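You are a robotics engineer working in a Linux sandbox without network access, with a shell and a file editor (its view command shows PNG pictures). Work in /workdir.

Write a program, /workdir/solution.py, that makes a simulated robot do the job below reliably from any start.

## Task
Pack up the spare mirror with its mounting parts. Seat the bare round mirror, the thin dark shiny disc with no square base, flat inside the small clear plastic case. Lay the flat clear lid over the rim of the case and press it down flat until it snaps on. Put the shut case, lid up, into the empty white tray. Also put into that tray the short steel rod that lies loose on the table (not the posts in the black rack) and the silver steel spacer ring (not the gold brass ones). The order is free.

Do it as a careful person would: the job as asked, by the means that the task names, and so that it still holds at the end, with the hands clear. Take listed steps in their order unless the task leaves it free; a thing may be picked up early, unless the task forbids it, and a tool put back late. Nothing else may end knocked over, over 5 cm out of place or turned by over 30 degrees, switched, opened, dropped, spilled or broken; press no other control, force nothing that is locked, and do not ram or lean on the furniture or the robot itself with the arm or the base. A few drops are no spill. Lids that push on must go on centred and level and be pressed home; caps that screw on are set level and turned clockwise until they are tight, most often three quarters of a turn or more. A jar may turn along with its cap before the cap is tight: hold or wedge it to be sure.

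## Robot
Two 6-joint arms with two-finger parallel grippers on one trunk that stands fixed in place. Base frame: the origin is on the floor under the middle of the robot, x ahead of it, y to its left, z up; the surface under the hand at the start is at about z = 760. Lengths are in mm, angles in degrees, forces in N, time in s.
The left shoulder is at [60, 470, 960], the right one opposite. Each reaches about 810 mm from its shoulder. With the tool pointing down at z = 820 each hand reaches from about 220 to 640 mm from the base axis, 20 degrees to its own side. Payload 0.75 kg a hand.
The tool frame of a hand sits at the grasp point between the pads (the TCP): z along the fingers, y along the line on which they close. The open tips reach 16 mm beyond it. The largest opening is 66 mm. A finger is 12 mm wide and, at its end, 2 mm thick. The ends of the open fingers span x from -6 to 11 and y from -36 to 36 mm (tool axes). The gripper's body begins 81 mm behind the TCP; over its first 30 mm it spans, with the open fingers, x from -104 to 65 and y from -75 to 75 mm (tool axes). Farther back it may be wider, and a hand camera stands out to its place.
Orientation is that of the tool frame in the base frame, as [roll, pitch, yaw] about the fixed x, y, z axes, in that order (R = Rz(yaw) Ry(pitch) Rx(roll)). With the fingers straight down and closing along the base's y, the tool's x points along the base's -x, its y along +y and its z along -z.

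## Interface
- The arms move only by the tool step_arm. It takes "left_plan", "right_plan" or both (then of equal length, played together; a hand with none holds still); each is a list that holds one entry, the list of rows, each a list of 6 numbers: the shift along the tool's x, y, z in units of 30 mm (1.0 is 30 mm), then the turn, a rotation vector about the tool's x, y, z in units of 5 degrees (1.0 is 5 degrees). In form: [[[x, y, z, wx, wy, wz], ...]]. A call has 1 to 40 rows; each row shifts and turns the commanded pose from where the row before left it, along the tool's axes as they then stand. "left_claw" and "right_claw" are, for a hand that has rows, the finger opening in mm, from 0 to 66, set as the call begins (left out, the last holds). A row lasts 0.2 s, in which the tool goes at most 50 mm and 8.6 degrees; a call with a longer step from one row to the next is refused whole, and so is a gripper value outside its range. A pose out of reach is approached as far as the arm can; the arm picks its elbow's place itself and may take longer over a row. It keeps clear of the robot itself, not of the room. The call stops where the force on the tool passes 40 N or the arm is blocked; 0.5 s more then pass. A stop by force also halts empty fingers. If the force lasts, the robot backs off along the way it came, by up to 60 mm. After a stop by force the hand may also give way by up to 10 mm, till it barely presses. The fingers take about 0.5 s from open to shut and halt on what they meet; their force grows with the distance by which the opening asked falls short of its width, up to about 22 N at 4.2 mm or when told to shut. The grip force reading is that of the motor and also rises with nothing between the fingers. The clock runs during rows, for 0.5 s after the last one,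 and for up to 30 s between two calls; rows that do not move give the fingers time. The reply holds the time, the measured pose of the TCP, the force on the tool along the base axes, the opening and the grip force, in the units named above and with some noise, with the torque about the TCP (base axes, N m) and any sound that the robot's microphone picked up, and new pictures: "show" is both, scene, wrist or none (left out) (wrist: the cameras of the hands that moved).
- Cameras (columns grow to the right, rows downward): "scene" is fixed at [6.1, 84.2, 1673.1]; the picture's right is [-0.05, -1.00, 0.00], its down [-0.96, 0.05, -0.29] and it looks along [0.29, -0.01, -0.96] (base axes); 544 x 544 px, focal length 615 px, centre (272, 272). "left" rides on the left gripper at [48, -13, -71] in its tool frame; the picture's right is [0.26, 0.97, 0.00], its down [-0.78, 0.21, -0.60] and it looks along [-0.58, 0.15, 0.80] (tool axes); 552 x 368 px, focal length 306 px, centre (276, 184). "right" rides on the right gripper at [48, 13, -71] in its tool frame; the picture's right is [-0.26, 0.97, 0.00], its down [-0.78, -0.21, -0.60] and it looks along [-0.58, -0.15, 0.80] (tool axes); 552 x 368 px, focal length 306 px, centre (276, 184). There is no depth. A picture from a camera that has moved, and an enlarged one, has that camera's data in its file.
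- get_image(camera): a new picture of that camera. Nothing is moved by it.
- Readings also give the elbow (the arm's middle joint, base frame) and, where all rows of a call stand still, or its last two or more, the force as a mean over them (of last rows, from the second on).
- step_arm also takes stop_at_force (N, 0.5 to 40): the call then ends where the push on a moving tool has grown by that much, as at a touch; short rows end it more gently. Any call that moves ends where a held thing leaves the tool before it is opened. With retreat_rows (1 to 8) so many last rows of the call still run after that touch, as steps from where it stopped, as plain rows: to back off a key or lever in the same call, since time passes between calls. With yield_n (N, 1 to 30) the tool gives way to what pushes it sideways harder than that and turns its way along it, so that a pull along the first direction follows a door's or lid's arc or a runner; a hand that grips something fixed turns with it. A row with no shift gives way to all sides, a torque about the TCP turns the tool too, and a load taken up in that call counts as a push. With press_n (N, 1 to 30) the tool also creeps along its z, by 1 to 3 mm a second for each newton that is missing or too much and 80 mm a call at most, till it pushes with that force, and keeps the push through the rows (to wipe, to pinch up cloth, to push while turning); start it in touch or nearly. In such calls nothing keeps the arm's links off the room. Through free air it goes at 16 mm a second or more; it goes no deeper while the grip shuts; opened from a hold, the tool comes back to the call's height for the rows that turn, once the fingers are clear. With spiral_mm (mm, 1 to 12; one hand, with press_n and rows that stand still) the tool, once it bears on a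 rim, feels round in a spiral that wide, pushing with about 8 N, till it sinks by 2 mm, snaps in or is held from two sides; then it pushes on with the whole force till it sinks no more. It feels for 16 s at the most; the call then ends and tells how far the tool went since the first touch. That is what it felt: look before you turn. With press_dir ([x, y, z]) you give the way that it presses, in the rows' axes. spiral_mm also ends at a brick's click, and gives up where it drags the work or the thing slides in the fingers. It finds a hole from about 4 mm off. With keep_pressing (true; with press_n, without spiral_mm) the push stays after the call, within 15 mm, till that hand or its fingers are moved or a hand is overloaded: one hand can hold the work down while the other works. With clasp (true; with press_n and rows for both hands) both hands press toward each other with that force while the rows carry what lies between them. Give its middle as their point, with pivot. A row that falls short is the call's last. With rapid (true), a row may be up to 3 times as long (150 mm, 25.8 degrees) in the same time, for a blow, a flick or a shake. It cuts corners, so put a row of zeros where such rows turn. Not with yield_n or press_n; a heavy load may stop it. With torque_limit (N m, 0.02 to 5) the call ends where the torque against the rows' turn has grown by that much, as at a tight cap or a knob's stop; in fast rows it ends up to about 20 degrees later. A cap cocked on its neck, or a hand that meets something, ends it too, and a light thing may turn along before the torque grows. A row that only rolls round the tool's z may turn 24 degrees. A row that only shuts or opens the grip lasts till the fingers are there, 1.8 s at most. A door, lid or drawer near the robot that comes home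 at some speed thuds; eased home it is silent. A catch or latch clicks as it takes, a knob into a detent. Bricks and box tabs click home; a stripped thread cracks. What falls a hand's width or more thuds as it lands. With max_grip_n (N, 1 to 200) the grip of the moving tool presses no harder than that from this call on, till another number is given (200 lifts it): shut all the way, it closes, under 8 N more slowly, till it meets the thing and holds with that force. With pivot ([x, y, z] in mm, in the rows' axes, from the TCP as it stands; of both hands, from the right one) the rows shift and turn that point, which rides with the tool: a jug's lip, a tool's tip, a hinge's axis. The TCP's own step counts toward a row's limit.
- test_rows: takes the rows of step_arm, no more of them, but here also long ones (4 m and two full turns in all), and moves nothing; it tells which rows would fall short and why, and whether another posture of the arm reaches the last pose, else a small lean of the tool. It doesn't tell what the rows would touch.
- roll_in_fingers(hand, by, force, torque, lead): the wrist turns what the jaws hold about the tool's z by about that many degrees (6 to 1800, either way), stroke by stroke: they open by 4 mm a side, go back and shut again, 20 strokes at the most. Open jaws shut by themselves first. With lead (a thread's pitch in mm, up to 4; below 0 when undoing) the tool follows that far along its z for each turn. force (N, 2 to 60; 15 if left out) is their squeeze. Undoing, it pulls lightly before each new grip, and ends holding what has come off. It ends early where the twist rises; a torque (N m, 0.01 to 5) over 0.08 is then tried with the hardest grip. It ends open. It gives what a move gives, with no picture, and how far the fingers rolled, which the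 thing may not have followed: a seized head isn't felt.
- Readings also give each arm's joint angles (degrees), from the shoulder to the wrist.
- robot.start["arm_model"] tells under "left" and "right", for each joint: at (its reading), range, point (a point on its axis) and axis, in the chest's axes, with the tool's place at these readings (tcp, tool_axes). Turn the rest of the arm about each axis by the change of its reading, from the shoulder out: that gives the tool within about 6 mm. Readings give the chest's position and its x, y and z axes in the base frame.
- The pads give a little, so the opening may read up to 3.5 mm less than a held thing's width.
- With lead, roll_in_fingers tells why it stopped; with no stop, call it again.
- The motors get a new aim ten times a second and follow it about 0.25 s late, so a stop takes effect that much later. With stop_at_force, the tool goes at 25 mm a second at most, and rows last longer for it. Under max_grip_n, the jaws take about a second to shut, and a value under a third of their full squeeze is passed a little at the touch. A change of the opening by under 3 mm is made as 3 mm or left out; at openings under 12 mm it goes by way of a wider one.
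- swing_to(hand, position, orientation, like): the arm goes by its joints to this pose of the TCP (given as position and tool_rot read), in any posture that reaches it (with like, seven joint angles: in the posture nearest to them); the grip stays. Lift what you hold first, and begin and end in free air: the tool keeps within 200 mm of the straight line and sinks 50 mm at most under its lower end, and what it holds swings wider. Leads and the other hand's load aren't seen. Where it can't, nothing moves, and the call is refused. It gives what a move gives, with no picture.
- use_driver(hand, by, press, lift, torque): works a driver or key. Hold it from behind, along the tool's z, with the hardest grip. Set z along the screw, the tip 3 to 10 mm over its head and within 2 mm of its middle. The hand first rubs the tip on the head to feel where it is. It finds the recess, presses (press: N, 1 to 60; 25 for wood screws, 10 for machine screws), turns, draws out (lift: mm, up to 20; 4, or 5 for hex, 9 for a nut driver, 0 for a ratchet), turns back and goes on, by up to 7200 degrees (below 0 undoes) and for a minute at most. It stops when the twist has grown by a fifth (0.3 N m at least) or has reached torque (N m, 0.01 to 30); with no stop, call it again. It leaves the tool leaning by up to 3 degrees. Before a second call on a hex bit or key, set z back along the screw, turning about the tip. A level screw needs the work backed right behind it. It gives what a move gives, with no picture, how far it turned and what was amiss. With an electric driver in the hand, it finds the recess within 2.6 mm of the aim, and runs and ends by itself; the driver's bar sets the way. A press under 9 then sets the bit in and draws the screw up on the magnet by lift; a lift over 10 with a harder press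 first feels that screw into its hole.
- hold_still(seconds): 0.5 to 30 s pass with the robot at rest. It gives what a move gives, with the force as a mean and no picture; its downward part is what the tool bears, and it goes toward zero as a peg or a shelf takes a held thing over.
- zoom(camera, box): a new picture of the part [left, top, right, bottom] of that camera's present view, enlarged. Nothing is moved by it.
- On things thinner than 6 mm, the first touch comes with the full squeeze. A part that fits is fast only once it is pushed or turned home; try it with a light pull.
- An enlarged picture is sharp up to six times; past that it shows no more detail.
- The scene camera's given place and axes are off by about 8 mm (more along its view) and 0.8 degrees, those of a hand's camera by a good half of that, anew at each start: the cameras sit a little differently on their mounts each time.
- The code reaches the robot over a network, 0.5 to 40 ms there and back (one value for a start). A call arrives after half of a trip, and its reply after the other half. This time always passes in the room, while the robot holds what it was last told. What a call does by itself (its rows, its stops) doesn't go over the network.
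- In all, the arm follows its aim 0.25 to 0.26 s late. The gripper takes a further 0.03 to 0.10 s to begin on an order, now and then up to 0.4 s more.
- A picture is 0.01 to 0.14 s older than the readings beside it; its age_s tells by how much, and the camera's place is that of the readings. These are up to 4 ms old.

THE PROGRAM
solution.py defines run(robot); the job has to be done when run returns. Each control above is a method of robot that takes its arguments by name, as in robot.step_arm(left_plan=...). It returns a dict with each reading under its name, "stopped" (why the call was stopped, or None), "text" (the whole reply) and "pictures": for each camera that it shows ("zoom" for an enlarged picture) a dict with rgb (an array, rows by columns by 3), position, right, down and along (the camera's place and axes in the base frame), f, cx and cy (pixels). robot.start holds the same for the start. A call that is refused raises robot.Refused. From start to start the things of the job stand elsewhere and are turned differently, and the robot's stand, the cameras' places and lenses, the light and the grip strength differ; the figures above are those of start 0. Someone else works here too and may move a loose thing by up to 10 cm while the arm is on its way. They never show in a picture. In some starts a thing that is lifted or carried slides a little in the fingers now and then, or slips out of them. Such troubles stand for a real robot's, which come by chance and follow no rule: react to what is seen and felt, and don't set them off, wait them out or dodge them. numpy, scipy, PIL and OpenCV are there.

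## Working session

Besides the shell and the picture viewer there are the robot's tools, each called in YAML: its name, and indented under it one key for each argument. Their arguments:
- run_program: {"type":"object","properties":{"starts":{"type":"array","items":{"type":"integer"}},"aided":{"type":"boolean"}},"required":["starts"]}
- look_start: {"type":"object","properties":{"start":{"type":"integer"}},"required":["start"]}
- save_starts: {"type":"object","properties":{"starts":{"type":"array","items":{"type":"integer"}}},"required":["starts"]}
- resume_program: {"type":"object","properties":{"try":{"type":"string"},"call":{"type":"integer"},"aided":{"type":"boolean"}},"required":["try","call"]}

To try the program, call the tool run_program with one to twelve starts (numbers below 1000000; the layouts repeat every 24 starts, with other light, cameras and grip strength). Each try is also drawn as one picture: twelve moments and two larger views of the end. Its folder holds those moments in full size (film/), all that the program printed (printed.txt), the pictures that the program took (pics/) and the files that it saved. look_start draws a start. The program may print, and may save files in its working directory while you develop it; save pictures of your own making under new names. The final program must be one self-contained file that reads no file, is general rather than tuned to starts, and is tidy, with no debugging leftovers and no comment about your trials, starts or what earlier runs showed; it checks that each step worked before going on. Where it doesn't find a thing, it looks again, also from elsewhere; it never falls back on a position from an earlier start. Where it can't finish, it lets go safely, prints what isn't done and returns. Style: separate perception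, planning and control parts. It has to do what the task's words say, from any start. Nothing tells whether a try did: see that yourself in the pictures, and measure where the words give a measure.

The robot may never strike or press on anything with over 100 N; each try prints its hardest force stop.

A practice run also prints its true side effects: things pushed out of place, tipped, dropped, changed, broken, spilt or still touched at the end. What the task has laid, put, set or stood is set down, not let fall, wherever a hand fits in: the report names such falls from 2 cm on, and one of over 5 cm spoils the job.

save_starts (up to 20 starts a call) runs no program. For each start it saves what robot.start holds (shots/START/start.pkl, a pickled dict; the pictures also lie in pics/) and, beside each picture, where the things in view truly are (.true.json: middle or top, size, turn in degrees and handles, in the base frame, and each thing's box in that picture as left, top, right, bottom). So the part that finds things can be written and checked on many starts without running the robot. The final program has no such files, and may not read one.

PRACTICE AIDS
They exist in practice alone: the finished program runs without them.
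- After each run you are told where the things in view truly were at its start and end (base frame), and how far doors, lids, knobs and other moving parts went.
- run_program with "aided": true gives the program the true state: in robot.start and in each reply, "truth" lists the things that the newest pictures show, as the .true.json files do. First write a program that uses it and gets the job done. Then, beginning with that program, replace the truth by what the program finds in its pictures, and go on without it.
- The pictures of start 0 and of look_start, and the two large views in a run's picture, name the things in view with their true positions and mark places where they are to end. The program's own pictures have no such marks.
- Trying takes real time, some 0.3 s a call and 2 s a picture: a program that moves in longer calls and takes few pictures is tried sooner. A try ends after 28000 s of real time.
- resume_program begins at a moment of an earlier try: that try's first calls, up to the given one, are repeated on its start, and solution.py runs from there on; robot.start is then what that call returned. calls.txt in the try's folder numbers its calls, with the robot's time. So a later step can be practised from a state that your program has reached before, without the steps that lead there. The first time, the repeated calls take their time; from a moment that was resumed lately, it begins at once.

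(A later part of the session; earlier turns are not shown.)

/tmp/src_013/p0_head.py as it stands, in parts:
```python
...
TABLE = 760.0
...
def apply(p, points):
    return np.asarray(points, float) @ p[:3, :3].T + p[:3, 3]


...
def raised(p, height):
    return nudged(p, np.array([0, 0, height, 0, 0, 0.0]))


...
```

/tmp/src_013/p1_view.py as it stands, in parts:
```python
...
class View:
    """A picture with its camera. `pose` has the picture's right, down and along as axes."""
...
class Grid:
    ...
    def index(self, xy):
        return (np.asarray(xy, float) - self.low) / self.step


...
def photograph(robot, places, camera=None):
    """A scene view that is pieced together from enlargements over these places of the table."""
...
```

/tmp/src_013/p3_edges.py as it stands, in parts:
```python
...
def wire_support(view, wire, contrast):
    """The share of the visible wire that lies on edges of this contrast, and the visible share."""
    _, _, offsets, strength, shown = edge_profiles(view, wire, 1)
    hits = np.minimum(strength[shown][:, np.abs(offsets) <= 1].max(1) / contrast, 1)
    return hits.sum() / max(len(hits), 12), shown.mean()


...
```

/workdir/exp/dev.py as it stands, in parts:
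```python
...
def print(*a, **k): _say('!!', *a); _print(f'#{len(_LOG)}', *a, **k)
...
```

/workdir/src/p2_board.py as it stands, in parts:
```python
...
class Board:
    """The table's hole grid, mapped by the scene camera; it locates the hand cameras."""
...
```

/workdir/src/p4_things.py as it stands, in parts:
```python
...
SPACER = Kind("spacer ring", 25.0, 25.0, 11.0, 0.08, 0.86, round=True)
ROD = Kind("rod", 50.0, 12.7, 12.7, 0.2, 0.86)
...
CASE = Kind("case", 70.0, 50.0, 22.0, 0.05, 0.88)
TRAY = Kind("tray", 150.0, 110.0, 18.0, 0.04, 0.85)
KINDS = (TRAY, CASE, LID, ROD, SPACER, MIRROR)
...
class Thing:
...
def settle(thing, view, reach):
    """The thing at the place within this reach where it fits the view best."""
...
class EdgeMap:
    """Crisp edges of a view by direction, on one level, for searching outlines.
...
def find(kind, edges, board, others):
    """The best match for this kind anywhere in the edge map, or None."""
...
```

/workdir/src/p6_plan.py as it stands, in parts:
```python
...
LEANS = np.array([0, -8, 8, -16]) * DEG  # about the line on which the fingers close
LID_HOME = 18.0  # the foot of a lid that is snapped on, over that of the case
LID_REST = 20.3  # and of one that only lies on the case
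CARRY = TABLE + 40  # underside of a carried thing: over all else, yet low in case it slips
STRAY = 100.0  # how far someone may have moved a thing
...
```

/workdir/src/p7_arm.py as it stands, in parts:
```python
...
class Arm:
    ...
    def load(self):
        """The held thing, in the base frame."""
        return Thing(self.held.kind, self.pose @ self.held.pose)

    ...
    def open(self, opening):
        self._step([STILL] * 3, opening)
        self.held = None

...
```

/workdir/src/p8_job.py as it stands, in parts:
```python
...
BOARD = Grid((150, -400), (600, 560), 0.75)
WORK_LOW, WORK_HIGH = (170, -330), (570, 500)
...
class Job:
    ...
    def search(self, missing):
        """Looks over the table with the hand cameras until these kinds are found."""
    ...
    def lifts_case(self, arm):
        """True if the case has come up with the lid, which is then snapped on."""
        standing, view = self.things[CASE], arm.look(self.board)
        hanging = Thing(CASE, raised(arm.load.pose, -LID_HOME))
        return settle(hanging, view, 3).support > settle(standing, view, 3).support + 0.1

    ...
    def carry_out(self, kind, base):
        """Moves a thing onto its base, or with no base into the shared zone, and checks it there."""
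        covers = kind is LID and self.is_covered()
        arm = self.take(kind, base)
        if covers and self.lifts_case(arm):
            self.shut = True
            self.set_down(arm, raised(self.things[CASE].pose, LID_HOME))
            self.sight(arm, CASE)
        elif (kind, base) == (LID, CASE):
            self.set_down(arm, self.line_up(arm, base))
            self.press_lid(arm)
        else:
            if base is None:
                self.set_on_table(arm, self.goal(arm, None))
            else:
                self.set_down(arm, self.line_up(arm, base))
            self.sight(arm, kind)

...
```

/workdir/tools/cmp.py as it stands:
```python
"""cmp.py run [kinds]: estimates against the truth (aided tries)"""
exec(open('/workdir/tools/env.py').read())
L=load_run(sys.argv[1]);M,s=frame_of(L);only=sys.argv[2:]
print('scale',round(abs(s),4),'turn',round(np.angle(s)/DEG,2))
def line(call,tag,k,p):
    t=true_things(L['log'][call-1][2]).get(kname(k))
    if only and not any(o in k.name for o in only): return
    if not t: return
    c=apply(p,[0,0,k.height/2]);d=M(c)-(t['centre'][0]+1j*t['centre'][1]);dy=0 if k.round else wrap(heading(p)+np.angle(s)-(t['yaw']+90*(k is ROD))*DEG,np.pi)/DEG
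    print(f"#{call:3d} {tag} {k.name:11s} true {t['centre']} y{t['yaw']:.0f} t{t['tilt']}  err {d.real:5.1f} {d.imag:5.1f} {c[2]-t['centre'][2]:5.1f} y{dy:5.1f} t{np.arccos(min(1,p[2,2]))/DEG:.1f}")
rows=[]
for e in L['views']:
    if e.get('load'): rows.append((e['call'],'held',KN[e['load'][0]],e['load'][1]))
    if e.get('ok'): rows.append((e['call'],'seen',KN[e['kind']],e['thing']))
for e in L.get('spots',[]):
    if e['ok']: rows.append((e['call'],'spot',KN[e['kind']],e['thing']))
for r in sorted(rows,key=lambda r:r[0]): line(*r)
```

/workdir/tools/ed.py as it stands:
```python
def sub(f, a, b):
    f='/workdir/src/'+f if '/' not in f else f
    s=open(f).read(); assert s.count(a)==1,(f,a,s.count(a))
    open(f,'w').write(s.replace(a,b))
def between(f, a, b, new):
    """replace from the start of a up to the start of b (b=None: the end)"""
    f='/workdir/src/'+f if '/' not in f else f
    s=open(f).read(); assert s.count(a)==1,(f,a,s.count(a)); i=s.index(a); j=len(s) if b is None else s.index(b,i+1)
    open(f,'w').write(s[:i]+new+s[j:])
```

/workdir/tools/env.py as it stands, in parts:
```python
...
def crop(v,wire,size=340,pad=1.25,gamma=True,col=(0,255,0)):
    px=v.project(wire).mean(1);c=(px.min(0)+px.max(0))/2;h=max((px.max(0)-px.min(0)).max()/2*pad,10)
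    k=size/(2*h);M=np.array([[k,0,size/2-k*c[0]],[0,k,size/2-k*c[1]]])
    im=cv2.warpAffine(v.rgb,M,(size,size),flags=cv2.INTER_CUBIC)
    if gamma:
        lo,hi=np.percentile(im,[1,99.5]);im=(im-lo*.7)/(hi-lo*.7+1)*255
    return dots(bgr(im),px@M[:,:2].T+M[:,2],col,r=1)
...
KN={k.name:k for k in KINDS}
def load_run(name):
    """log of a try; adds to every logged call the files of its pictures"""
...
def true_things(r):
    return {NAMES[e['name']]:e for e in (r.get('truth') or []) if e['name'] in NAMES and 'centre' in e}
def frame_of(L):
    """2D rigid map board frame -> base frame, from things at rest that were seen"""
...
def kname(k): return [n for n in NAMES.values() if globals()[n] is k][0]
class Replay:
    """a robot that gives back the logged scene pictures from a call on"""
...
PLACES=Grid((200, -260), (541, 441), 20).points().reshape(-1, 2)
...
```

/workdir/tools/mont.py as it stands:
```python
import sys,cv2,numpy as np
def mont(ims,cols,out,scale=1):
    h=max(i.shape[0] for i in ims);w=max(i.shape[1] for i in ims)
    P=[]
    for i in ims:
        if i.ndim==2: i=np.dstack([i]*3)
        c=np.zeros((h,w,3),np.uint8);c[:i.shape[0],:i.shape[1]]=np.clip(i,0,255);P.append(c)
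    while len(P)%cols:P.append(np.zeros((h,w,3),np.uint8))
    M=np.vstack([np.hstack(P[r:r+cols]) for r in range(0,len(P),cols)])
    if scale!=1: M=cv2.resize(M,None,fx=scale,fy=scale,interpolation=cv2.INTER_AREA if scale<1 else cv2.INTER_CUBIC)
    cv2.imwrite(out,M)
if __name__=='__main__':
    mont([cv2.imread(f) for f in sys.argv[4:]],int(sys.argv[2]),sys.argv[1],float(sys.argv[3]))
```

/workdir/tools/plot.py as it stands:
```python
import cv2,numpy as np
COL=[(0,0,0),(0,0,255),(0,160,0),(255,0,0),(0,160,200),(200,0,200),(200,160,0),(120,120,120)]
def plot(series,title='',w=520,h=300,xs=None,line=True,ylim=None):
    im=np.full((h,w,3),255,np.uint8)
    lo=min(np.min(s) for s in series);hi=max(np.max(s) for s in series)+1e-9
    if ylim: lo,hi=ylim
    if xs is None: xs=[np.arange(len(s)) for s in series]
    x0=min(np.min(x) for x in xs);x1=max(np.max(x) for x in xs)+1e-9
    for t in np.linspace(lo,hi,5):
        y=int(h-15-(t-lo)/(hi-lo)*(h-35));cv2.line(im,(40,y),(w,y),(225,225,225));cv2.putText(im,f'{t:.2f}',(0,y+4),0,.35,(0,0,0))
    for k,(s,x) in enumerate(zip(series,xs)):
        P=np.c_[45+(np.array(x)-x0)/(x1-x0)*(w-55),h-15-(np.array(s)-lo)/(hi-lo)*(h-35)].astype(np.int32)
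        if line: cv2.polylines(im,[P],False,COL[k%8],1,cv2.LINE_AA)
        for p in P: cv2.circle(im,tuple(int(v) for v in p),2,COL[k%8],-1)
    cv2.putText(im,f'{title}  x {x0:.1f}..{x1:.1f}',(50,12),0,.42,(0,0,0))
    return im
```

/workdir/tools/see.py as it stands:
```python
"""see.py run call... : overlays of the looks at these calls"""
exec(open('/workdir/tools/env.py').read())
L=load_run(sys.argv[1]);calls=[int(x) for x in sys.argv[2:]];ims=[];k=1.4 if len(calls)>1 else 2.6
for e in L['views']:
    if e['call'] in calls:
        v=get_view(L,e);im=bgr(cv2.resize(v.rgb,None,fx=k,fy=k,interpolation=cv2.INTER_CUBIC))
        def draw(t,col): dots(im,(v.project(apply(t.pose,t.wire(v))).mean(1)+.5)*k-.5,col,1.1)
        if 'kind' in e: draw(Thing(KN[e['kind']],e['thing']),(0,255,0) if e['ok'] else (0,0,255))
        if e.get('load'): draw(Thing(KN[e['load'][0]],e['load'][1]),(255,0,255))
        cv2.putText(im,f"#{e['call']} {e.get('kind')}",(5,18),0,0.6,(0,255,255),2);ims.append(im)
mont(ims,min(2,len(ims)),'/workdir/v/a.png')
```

```bash
cd /workdir; cat > /tmp/e8.py <<'EOF'
exec(open('/workdir/tools/ed.py').read())
sub('p8_job.py','raised(arm.load.pose, -LID_HOME))','raised(arm.load.pose, -LID_REST))')
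sub('p8_job.py','settle(standing, view, 3).support + 0.1','settle(standing, view, 3).support + 0.05')
sub('p8_job.py','raised(self.things[CASE].pose, LID_HOME))','raised(self.things[CASE].pose, LID_REST))')
sub('p6_plan.py','''LID_HOME = 18.0  # the foot of a lid that is snapped on, over that of the case
LID_REST = 20.3  # and of one that only lies on the case
''','''LID_REST = 20.3  # the foot of a lid that lies on the case, over that of the case
''')
EOF
python3 /tmp/e8.py; grep -n "does not hold" runs/*/trace.txt; for f in $(grep -l "does not hold" runs/*/trace.txt); do echo $f; grep -B9 -A9 "does not hold" $f | cut -c1-200; done
```

```text
runs/016_start9/trace.txt:23:#32 !! the left hand does not hold the mirror
runs/016_start9/trace.txt:24:#32 !! the left hand does not hold the mirror
runs/016_start9/trace.txt
#22   spot lid: (350.7,-146.1,760.0 y89.7 t0.0) s1.00
#22   spot rod: (448.2,-75.5,760.0 y47.6 t0.0) s1.00
#22   spot spacer ring: (233.3,5.3,760.0 y-0.0 t0.0) s0.98
#22   spot mirror: (228.2,-65.4,760.0 y0.0 t0.0) s0.97
#22 PLAN mirror -> case left cost 5.2
#24   l sees mirror: (227.4,-65.2,760.0 y0.0 t0.0) moved 0.8 s0.83 v1.00 hand (226.8,-56.4,793.8 y45.0 t2.2) 
#26   l sees mirror: (227.7,-65.7,760.0 y0.0 t0.0) moved 0.5 s0.78 v1.00 hand (226.1,-58.7,777.8 y44.4 t1.2) 
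#31   lowered 4>12.9/4N 2>12.7/5N 0>12.5/4N 0>12.4/4N 0>12.2/3N off [-0.1  3.7 12.2  0.8  0.1 -0.1]
#32   grip w0.0
#32 !! the left hand does not hold the mirror
#32 !! the left hand does not hold the mirror
#40   spot tray: (289.0,181.3,760.1 y140.6 t0.0) s1.00
#40   spot case: (314.5,30.0,760.0 y69.3 t0.0) s1.00
#40   spot lid: (350.7,-146.1,760.0 y89.7 t0.0) s1.00
#40   spot rod: (448.2,-75.5,760.0 y47.6 t0.0) s1.00
#40   spot spacer ring: (233.3,5.3,760.0 y-0.0 t0.0) s0.98
#40   spot mirror: (228.1,-65.4,760.0 y0.0 t0.0) s0.97
#40 PLAN mirror -> case right cost 5.4
#44   r sees mirror: (227.8,-65.7,759.9 y0.0 t0.0) moved 0.5 s0.95 v1.00 hand (226.1,-64.3,803.8 y0.2 t0.7) 
#46   r sees mirror: (228.1,-65.2,759.9 y0.0 t0.0) moved 0.6 s0.93 v1.00 hand (228.9,-66.4,770.2 y0.0 t0.3) 
```

```bash
cd /workdir; grep -H '!!' runs/*/trace.txt | grep -v 'job is done' | grep -v '020_start20' | cut -c6-150; cat > /tmp/m6.py <<'EOF'
exec(open('/workdir/tools/env.py').read())
import os
for d in sorted(glob.glob('/workdir/runs/0*')):
    if '020_start20' in d: continue
    L=load_run(os.path.basename(d)); M,s=frame_of(L); out=[]
    for e in L['views']:
        if e.get('load'):
            k=KN[e['load'][0]];t=true_things(L['log'][e['call']-1][2]).get(kname(k))
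            if not t: out.append(f"#{e['call']} {k.name} unseen"); continue
            c=apply(e['load'][1],[0,0,k.height/2]);dd=M(c)-(t['centre'][0]+1j*t['centre'][1]);dz=c[2]-t['centre'][2]
            tilt=t['tilt']%90; tilt=min(tilt,90-tilt)
            if abs(dd)>2 or abs(dz)>2 or tilt>5: out.append(f"#{e['call']} {k.name} d{abs(dd):.1f} z{dz:.1f} t{t['tilt']}")
    if out: print(os.path.basename(d),out)
EOF
python3 /tmp/m6.py
```

```text
016_start11/trace.txt:#35 !! the mirror is not where it was
016_start9/trace.txt:#15 !! the case is not where it was
016_start9/trace.txt:#32 !! the left hand does not hold the mirror
016_start9/trace.txt:#32 !! the left hand does not hold the mirror
019_start17/trace.txt:#24 !! the case is not where it was
019_start17/trace.txt:#124 !! the left hand does not get down to [275. -31. 767.]
019_start18/trace.txt:#18 !! the mirror is not where it was
019_start19/trace.txt:#22 !! the left arm was stopped: stopped in row 10 (left hand): the held thing left the tool; the commanded pose is now the
019_start9/trace.txt:#43 !! the mirror is not where it was
020_start21/trace.txt:#188 !! the rod is not where it was
020_start22/trace.txt:#133 !! the right arm cannot reach [443.  19. 798.]
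020_start22/trace.txt:#170 !! the mirror is nowhere to be seen
020_start22/trace.txt:#172 !! the mirror is not in the case; the lid is not snapped on; the case is not in the tray
020_start25/trace.txt:#116 !! the left arm was stopped: stopped in row 12 (left hand): the held thing left the tool; the commanded pose is now th
020_start26/trace.txt:#123 !! the case is not where it was
020_start26/trace.txt:#127 !! the left arm was stopped: stopped in row 3 (left hand): the force on the tool passed its limit at 40 N (the reading
020_start26/trace.txt:#132 !! the left arm was stopped: stopped in row 6 (left hand): the force on the tool passed its limit at 48 N (the reading
020_start26/trace.txt:#167 !! the lid is not where it was
020_start26/trace.txt:#199 !! the lid is nowhere to be seen
020_start26/trace.txt:#304 !! the lid is nowhere to be seen
020_start26/trace.txt:#306 !! the lid is not snapped on; the case is not in the tray
020_start27/trace.txt:#43 !! the mirror is not where it was
020_start28/trace.txt:#48 !! the mirror is not where it was
021_start22/trace.txt:#145 !! the lid cannot be lined up with the case
021_start22/trace.txt:#229 !! the lid cannot be lined up with the case
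022_start26/trace.txt:#39 !! the mirror is not where it was
022_start30/trace.txt:#112 !! the case is not where it was
022_start30/trace.txt:#159 !! the lid is not where it was
022_start30/trace.txt:#192 !! the lid is nowhere to be seen
022_start30/trace.txt:#268 !! the lid is nowhere to be seen
022_start30/trace.txt:#270 !! the lid is not snapped on; the case is not in the tray
016_start11 ['#178 rod d2.5 z-2.7 t3']
016_start12 ['#29 mirror d2.0 z0.4 t0']
016_start8 ['#156 rod d0.3 z-0.2 t15', '#158 rod d0.4 z0.4 t14', '#161 rod d0.6 z-0.2 t14']
016_start9 ['#177 rod d0.5 z-0.3 t45', '#179 rod d1.0 z-0.6 t44', '#182 rod d4.7 z-4.1 t45']
019_start14 ['#149 rod d0.6 z0.2 t13', '#169 rod d0.9 z-0.3 t15', '#171 rod d0.2 z0.5 t14', '#174 rod d1.0 z-0.1 t16']
019_start15 ['#139 rod d0.8 z-0.1 t6', '#141 rod d0.7 z-0.6 t6']
019_start17 ['#144 case d2.3 z2.3 t5', '#147 case d2.0 z2.2 t4', '#188 rod d0.6 z-0.4 t17', '#190 rod d0.5 z0.4 t19', '#193 rod d3.6 z-4.2 t17']
019_start18 ['#104 case d0.9 z2.2 t1']
019_start9 ['#172 rod d0.4 z0.0 t17', '#191 rod d0.4 z0.4 t15', '#193 rod d0.8 z-0.3 t16', '#196 rod d1.0 z0.4 t15']
020_start21 ['#124 case d0.7 z2.4 t1', '#210 rod d0.7 z-0.4 t15', '#230 rod d0.9 z0.2 t15', '#232 rod d0.6 z-0.6 t16', '#235 rod d0.6 z0.8 t15']
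020_start22 ['#32 mirror d0.9 z0.4 t7', '#35 mirror d1.0 z0.4 t6']
020_start25 ['#176 rod d1.2 z0.7 t45', '#178 rod d0.8 z0.5 t45', '#181 rod d0.7 z0.8 t46']
020_start26 ['#263 rod d0.8 z-0.9 t24', '#265 rod d1.1 z-0.7 t24', '#268 rod d1.6 z-1.0 t24']
020_start28 ['#28 case d0.8 z3.5 t1', '#140 case d3.4 z0.7 t1', '#183 rod d0.5 z-0.6 t6', '#185 rod d0.2 z-0.9 t12', '#188 rod d0.8 z-0.4 t12']
020_start29 ['#158 rod d0.7 z-0.2 t21', '#160 rod d0.7 z0.1 t21', '#163 rod d0.7 z-0.3 t21']
021_start19 ['#23 spacer ring d3.4 z0.2 t1', '#26 spacer ring d3.2 z0.1 t0', '#44 rod d1.0 z0.9 t18', '#46 rod d0.5 z0.2 t19', '#49 rod d0.9 z0.6 t18']
021_start22 ['#59 rod d3.7 z-3.9 t0', '#78 mirror d0.3 z0.1 t6', '#81 mirror d0.4 z0.2 t6']
021_start26 ['#189 rod d0.3 z0.3 t29', '#191 rod d0.4 z0.2 t29', '#194 rod d0.5 z0.6 t28']
022_start26 ['#224 rod d0.2 z0.2 t45', '#226 rod d0.4 z0.6 t46', '#229 rod d0.7 z-0.2 t45']
```

```bash
cd /workdir; grep -B6 -A12 'left the tool' runs/019_start19/trace.txt runs/020_start25/trace.txt -h | cut -c1-170; python3 tools/cmp.py 021_start19 spacer; python3 tools/cmp.py 019_start19 spacer;python3 tools/cmp.py 020_start25 spacer; python3 tools/see.py 021_start19 21 23 26 33
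```

```text
#9 PLAN spacer ring -> tray left cost 0.0
#13   l sees spacer ring: (316.7,10.0,760.0 y0.0 t0.0) moved 0.3 s1.00 v1.00 hand (314.5,9.7,804.2 y0.2 t0.6) 
#15   l sees spacer ring: (316.8,10.0,759.9 y0.0 t0.0) moved 0.0 s0.94 v1.00 hand (317.0,10.1,774.4 y-0.2 t0.2) 
#18   lowered 4>4.4/5N 2>1.7/5N 0>-1.5/3N off [-0.4  0.6 -1.5 -0.1 -0.1  0.2]
#19   grip w23.8
#21   held spacer ring (1.5,0.0,-0.9 y0.0 t0.2) w23.8 
#22    {'stopped': 'stopped in row 10 (left hand): the held thing left the tool; the commanded pose is now the measured one', 'stopped in row 10 (left hand)': 'the held t
#22 !! the left arm was stopped: stopped in row 10 (left hand): the held thing left the tool; the commanded pose is now the measured one
#34   spot tray: (371.9,224.6,760.1 y174.3 t0.0) s1.00
#34   spot case: (427.7,-9.0,760.0 y177.5 t0.0) s1.00
#34   spot lid: (351.7,-140.2,760.0 y89.7 t0.0) s1.00
#34   spot rod: (414.0,59.4,760.0 y17.3 t0.0) s0.98
#34   spot spacer ring: (329.2,99.1,760.0 y0.0 t0.0) s1.00
#34   spot mirror: (247.5,-3.6,760.0 y0.0 t0.0) s1.00
#34 PLAN spacer ring -> tray left cost 0.0
#36   l sees spacer ring: (329.2,99.3,760.0 y0.0 t0.0) moved 0.2 s0.97 v1.00 hand (331.8,104.2,798.0 y0.2 t1.3) 
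#38   l sees spacer ring: (329.2,99.4,759.9 y0.0 t0.0) moved 0.1 s0.97 v1.00 hand (328.6,98.4,773.6 y-0.3 t0.2) 
#41   lowered 4>4.0/6N 2>1.9/6N 0>-1.1/5N off [ 0.1  0.7 -1.1  0.1 -0.1  0. ]
#42   grip w24.1
#44   held spacer ring (0.2,0.0,-2.0 y0.0 t0.2) w24.1 
--
#104 PLAN spacer ring -> tray left cost 0.1
#106   l sees spacer ring: (349.5,50.5,760.0 y0.0 t0.0) moved 0.2 s1.00 v1.00 hand (346.8,51.5,799.6 y-0.3 t1.0) 
#108   l sees spacer ring: (349.4,50.3,759.9 y0.0 t0.0) moved 0.2 s0.98 v1.00 hand (349.1,52.4,772.6 y0.4 t0.4) 
#112   lowered 4>4.9/4N 2>2.2/5N 2>3.2/-7N 0>-0.3/6N off [-0.3  0.7 -0.3 -0.  -0.2  0.4]
#113   grip w24.2
#115   held spacer ring (-0.8,0.0,-2.1 y0.0 t0.1) w24.2 
#116    {'stopped': 'stopped in row 12 (left hand): the held thing left the tool; the commanded pose is now the measured one', 'stopped in row 12 (left hand)': 'the held 
#116 !! the left arm was stopped: stopped in row 12 (left hand): the held thing left the tool; the commanded pose is now the measured one
#125   spot tray: (288.8,209.9,760.1 y59.9 t0.0) s1.00
#125   spot case: (276.5,185.9,763.9 y148.9 t0.0) s0.92
#125   spot rod: (425.6,21.1,760.0 y20.5 t0.0) s1.00
#125   spot spacer ring: (318.8,112.0,760.0 y0.0 t0.0) s1.00
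#125 PLAN spacer ring -> tray left cost 0.1
#127   l sees spacer ring: (318.8,111.8,760.0 y0.0 t0.0) moved 0.1 s1.00 v1.00 hand (318.8,117.5,793.5 y-44.9 t1.6) 
#129   l sees spacer ring: (318.7,111.7,759.9 y0.0 t0.0) moved 0.1 s0.98 v1.00 hand (317.8,112.9,774.3 y-45.4 t0.3) 
#132   lowered 4>3.2/5N 2>2.4/4N 0>0.1/4N off [ 0.3 -1.3  0.1  0.   0.1  0.2]
#133   grip w23.9
#135   held spacer ring (-2.3,-0.0,-3.6 y0.0 t0.3) w23.9 
#137   held spacer ring (-2.3,-0.0,-3.6 y0.0 t0.3) w23.6 
#137   l sees tray: (288.8,209.9,760.1 y59.9 t0.0) kept 0.0 s1.00 v1.00 hand (313.5,143.6,804.9 y59.7 t0.6) 
scale 0.9987 turn 0.31
#  9 spot spacer ring true [314.0, 10.0, 765.0] y46 t0  err  -0.1  -0.3   0.5 y  0.0 t0.0
# 13 seen spacer ring true [314.0, 10.0, 765.0] y46 t0  err   0.0   0.2   0.5 y  0.0 t0.0
# 15 seen spacer ring true [314.0, 10.0, 765.0] y46 t0  err  -0.1   0.1   0.4 y  0.0 t0.0
# 21 held spacer ring true [312.0, 13.0, 804.0] y46 t0  err   0.1   0.4   0.2 y  0.0 t0.2
# 23 held spacer ring true [344.0, 204.0, 810.0] y55 t1  err  -3.0   1.6   0.2 y  0.0 t1.0
# 26 held spacer ring true [339.0, 211.0, 788.0] y55 t0  err  -3.0   1.3   0.1 y  0.0 t0.2
# 33 seen spacer ring true [341.0, 210.0, 769.0] y55 t0  err   0.2   0.4   0.4 y  0.0 t0.0
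#211 spot spacer ring true [341.0, 210.0, 769.0] y55 t0  err   0.7   0.2   0.4 y  0.0 t0.0
scale 0.9985 turn 0.39
#  9 spot spacer ring true [314.0, 10.0, 765.0] y46 t0  err   0.0  -0.5   0.5 y  0.0 t0.0
# 13 seen spacer ring true [314.0, 10.0, 765.0] y46 t0  err   0.1  -0.1   0.5 y  0.0 t0.0
# 15 seen spacer ring true [314.0, 10.0, 765.0] y46 t0  err   0.1  -0.1   0.4 y  0.0 t0.0
# 21 held spacer ring true [313.0, 13.0, 801.0] y45 t0  err  -0.0  -0.5  -0.2 y  0.0 t0.5
# 34 spot spacer ring true [326.0, 99.0, 765.0] y63 t0  err  -0.1  -0.1   0.5 y  0.0 t0.0
# 36 seen spacer ring true [326.0, 99.0, 765.0] y63 t0  err  -0.1   0.1   0.5 y  0.0 t0.0
# 38 seen spacer ring true [326.0, 99.0, 765.0] y63 t0  err  -0.1   0.2   0.4 y  0.0 t0.0
# 44 held spacer ring true [324.0, 100.0, 804.0] y63 t0  err   0.3   0.3  -0.2 y  0.0 t0.1
# 46 held spacer ring true [343.0, 207.0, 805.0] y106 t1  err   0.2  -0.2   0.0 y  0.0 t0.4
# 49 held spacer ring true [342.0, 211.0, 789.0] y106 t0  err   0.1  -0.6  -0.5 y  0.0 t0.3
# 57 seen spacer ring true [341.0, 211.0, 769.0] y105 t0  err  -0.2  -0.1   0.3 y  0.0 t0.0
#196 spot spacer ring true [341.0, 211.0, 769.0] y105 t0  err   0.2  -0.2   0.4 y  0.0 t0.0
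scale 0.9994 turn -0.54
#  9 spot spacer ring true [340.0, 49.0, 765.0] y122 t0  err   0.3  -0.0   0.5 y  0.0 t0.0
#106 seen spacer ring true [340.0, 49.0, 765.0] y122 t0  err   0.1   0.1   0.5 y  0.0 t0.0
#108 seen spacer ring true [340.0, 49.0, 765.0] y122 t0  err   0.1  -0.2   0.4 y  0.0 t0.0
#115 held spacer ring true [338.0, 50.0, 806.0] y121 t0  err   0.4   0.4  -0.3 y  0.0 t0.1
#125 spot spacer ring true [310.0, 111.0, 765.0] y156 t0  err   0.0  -0.2   0.5 y  0.0 t0.0
#127 seen spacer ring true [310.0, 111.0, 765.0] y156 t0  err   0.0  -0.4   0.5 y  0.0 t0.0
#129 seen spacer ring true [310.0, 111.0, 765.0] y156 t0  err  -0.0  -0.4   0.4 y  0.0 t0.0
#135 held spacer ring true [309.0, 110.0, 809.0] y155 t0  err   0.2  -0.0  -0.4 y  0.0 t0.3
#137 held spacer ring true [304.0, 140.0, 807.0] y-104 t1  err  -0.2   0.4  -0.1 y  0.0 t0.4
#140 held spacer ring true [306.0, 223.0, 786.0] y-103 t0  err  -0.3   0.2   0.2 y  0.0 t0.4
#148 seen spacer ring true [309.0, 221.0, 769.0] y-104 t0  err  -0.3   0.1   0.4 y  0.0 t0.0
#196 spot spacer ring true [309.0, 221.0, 769.0] y-104 t0  err  -0.2   0.0   0.4 y  0.0 t0.0
```

View /workdir/v/a.png

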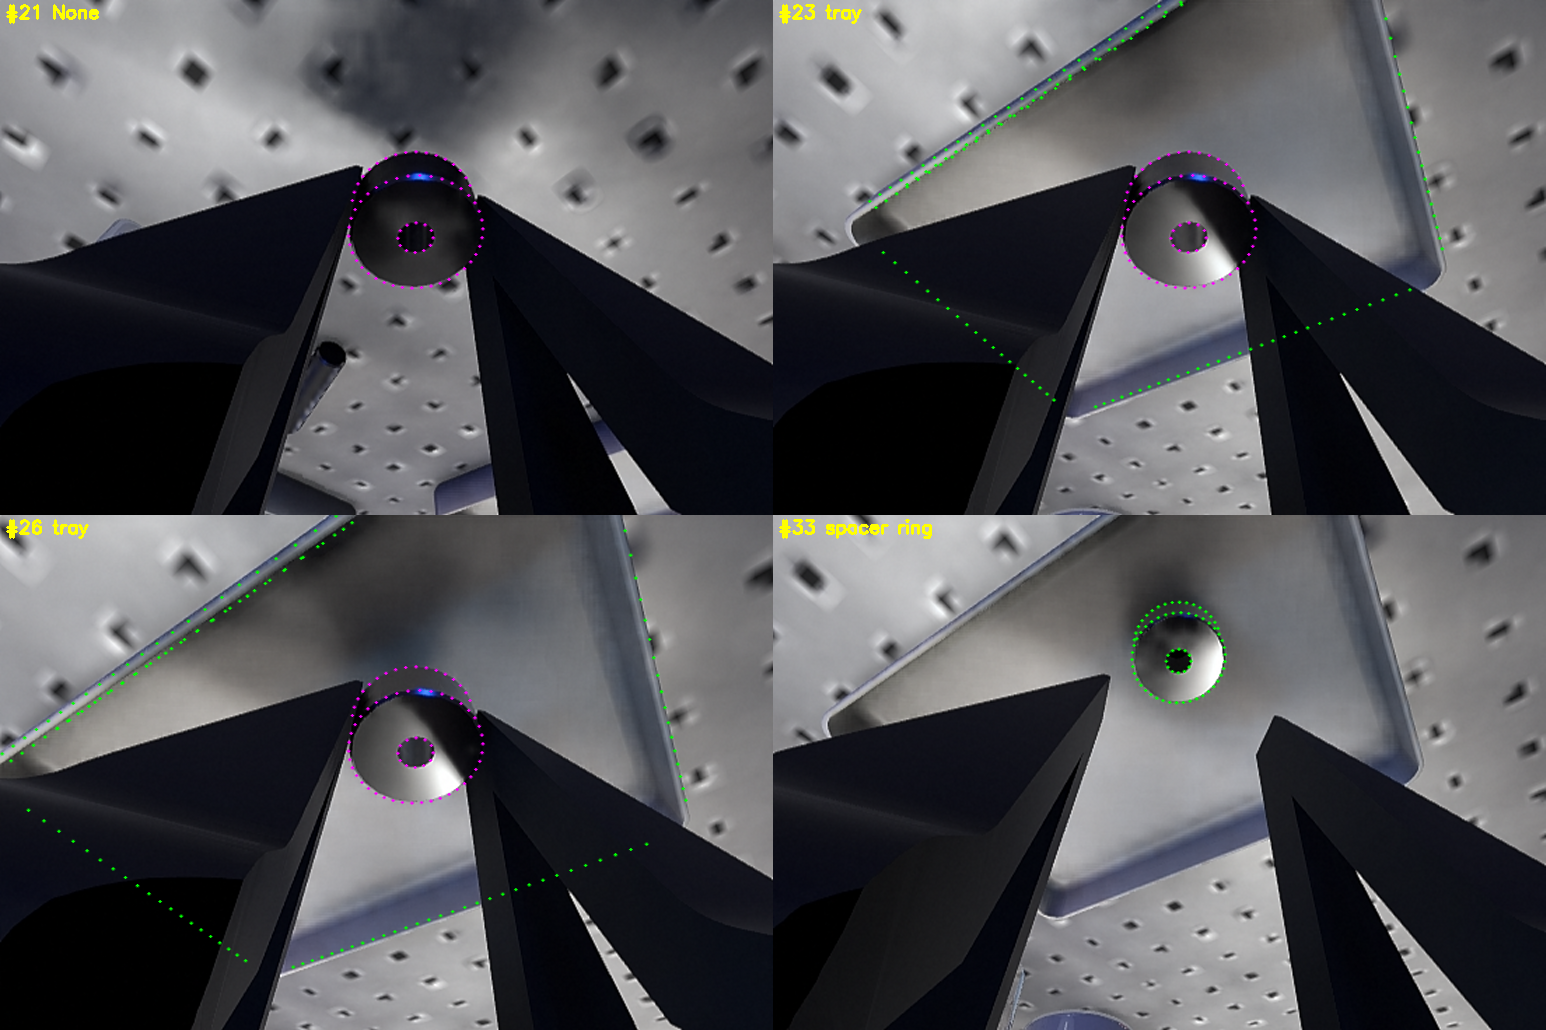

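```bash
cd /workdir; cat > /tmp/m7.py <<'EOF'
exec(open('/workdir/tools/env.py').read())
import os
out=[]
for d in sorted(glob.glob('/workdir/runs/0*')):
    if '020_start20' in d: continue
    L=load_run(os.path.basename(d))
    calls=[i for i,(n,k,r) in enumerate(L['log']) if n=='get_image']
    v=photograph(Replay(L,calls[0]),PLACES);board=Board([v],BOARD)
    v=photograph(Replay(L,calls[-1]),PLACES,board.scene_pose)
    things={KN[e['kind']].name:e['thing'] for e in L['spots'] if e['ok'] and e['call']>calls[-1]}
    if len(calls)>1: out.append((os.path.basename(d),dict(rgb=np.uint8(v.rgb),f=v.f,centre=v.centre,pose=v.pose),{k:getattr(board,k) for k in vars(board)},things))
for i in range(0,len(out),4): pickle.dump(out[i:i+4],open(f'/tmp/final_{i:02d}.pkl','wb'))
print(len(out))
EOF
python3 /tmp/m7.py; ls -la /tmp/final_*; cat > /tmp/m8.py <<'EOF'
exec(open('/workdir/tools/env.py').read())
def finals():
    for f in sorted(glob.glob('/tmp/final_*.pkl')):
        for name,vd,bd,things in pickle.load(open(f,'rb')):
            v=View.__new__(View); v.pose,v.f,v.centre=vd['pose'],vd['f'],vd['centre']; v.rgb=np.float32(vd['rgb']); v.tone=np.log(v.rgb+25); v.valid=np.ones(v.rgb.shape[:2],np.uint8)
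            b=Board.__new__(Board); vars(b).update(bd)
            yield name,v,b,{KN[k]:Thing(KN[k],p) for k,p in things.items()}
if __name__=='__main__':
  ims=[]
  for name,v,b,things in finals():
    edges=EdgeMap(v,WORK_LOW,WORK_HIGH,TABLE+10); row=name
    for kind in (CASE,ROD,SPACER):
        if kind not in things or things[kind].foot<TABLE+2: continue
        others=[t for k,t in things.items() if KINDS.index(k)<KINDS.index(kind)]
        t=find(kind,edges,b,others)
        rank=[i for i,g in enumerate(edges.search(kind)) if np.linalg.norm(g.xy-things[kind].xy)<6]
        s=settle(things[kind],v,3)
        row+=f" | {kind.name} {'--' if t is None else round(np.linalg.norm(t.xy-things[kind].xy),1)} rank{rank[:1]} s{s.support:.2f} low{wire_support(v,s.edges(v),0.06)[0]:.2f}"
    print(row)
    ims.append(crop(v,things[TRAY].edges(v),size=260,pad=1.05,gamma=False,col=(0,0,0)))
  mont(ims,6,'/workdir/v/a.png')
EOF
python3 /tmp/m8.py
```

```text
29
-rw-r--r-- 1 agent agent 37014605 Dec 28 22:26 /tmp/final_00.pkl
-rw-r--r-- 1 agent agent 26717022 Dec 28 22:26 /tmp/final_04.pkl
-rw-r--r-- 1 agent agent 27520875 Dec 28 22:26 /tmp/final_08.pkl
-rw-r--r-- 1 agent agent 27235260 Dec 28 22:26 /tmp/final_12.pkl
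-rw-r--r-- 1 agent agent 27648102 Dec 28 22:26 /tmp/final_16.pkl
-rw-r--r-- 1 agent agent 28935401 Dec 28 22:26 /tmp/final_20.pkl
-rw-r--r-- 1 agent agent 36820247 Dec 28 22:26 /tmp/final_24.pkl
-rw-r--r-- 1 agent agent  5215184 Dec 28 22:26 /tmp/final_28.pkl
016_start10 | case 0.0 rank[0] s1.00 low1.00 | rod 6.9 rank[1] s0.75 low0.82 | spacer ring 0.0 rank[0] s0.93 low0.94
016_start11 | case 0.0 rank[0] s1.00 low1.00 | rod -- rank[] s0.40 low0.46 | spacer ring 0.0 rank[1] s0.92 low0.94
016_start12 | case 0.0 rank[0] s0.99 low0.98 | rod -- rank[] s0.44 low0.50 | spacer ring 0.0 rank[0] s0.92 low0.95
016_start4 | case 0.0 rank[0] s1.00 low0.99 | rod -- rank[] s0.47 low0.59 | spacer ring 0.0 rank[0] s0.90 low0.92
016_start8 | case 0.0 rank[0] s1.00 low1.00 | rod -- rank[] s0.44 low0.48 | spacer ring 0.0 rank[0] s0.93 low0.95
016_start9 | case 0.0 rank[0] s1.00 low1.00 | rod -- rank[] s0.49 low0.54 | spacer ring 0.0 rank[0] s1.00 low1.00
019_start13 | case 0.1 rank[0] s1.00 low1.00 | rod -- rank[] s0.43 low0.49 | spacer ring 0.0 rank[0] s0.88 low0.92
019_start14 | case 0.0 rank[0] s1.00 low1.00 | rod -- rank[] s0.49 low0.59 | spacer ring 0.0 rank[0] s0.95 low0.97
019_start15 | case 0.0 rank[0] s1.00 low1.00 | rod -- rank[] s0.47 low0.56 | spacer ring 0.0 rank[0] s0.97 low0.98
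019_start16 | case 0.0 rank[0] s1.00 low1.00 | rod -- rank[] s0.52 low0.59 | spacer ring 0.0 rank[0] s1.00 low1.00
019_start17 | case 0.0 rank[0] s1.00 low0.99 | rod -- rank[2] s0.63 low0.76 | spacer ring 0.0 rank[0] s0.90 low0.91
019_start18 | case 0.0 rank[0] s1.00 low1.00 | rod 0.0 rank[0] s0.91 low0.99 | spacer ring 0.0 rank[0] s0.92 low0.94
019_start19 | case 0.0 rank[0] s0.96 low0.95 | rod -- rank[] s0.45 low0.54 | spacer ring 0.0 rank[0] s0.99 low0.99
019_start9 | case 0.0 rank[0] s1.00 low1.00 | rod -- rank[] s0.49 low0.56 | spacer ring 0.0 rank[0] s1.00 low1.00
020_start21 | case 0.0 rank[0] s1.00 low1.00 | rod -- rank[1] s0.76 low0.95 | spacer ring 0.0 rank[0] s0.92 low0.94
020_start22 | rod -- rank[] s0.41 low0.50 | spacer ring 0.1 rank[0] s0.93 low0.95
020_start23 | case 0.0 rank[0] s1.00 low1.00 | rod -- rank[5] s0.52 low0.63 | spacer ring 0.0 rank[0] s0.95 low0.96
020_start24 | case 0.0 rank[0] s0.99 low0.98 | rod 0.0 rank[0] s0.89 low0.99 | spacer ring 0.0 rank[0] s0.92 low0.93
020_start25 | case 0.0 rank[0] s0.93 low0.90 | rod -- rank[] s0.51 low0.55 | spacer ring 0.0 rank[0] s0.96 low0.98
020_start26 | rod 0.0 rank[1] s0.89 low0.94 | spacer ring 0.0 rank[0] s0.93 low0.94
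020_start27 | case 0.4 rank[0] s1.00 low1.00 | rod -- rank[0] s0.62 low0.79 | spacer ring -- rank[0] s0.83 low0.85
020_start28 | case 0.0 rank[0] s1.00 low1.00 | rod -- rank[] s0.54 low0.63 | spacer ring 0.0 rank[0] s0.96 low0.97
020_start29 | case 0.0 rank[0] s1.00 low1.00 | rod 0.0 rank[0] s0.93 low0.99 | spacer ring 0.0 rank[0] s0.97 low0.98
021_start19 | case -- rank[0] s0.96 low0.95 | rod -- rank[] s0.44 low0.54 | spacer ring 0.1 rank[0] s1.00 low1.00
021_start20 | case 0.0 rank[0] s1.00 low1.00 | rod -- rank[0] s0.45 low0.51 | spacer ring 0.0 rank[1] s0.96 low0.98
021_start22 | case 0.0 rank[0] s0.98 low0.97 | rod -- rank[] s0.45 low0.51 | spacer ring 0.0 rank[0] s0.96 low0.97
021_start26 | case 0.0 rank[0] s1.00 low1.00 | rod 0.0 rank[1] s0.92 low0.97 | spacer ring 0.0 rank[0] s0.93 low0.95
022_start26 | case 0.0 rank[0] s1.00 low0.99 | rod 0.0 rank[0] s0.93 low0.98 | spacer ring 0.0 rank[0] s0.93 low0.95
022_start30 | rod -- rank[0] s0.79 low0.96 | spacer ring 0.0 rank[0] s0.86 low0.87
```

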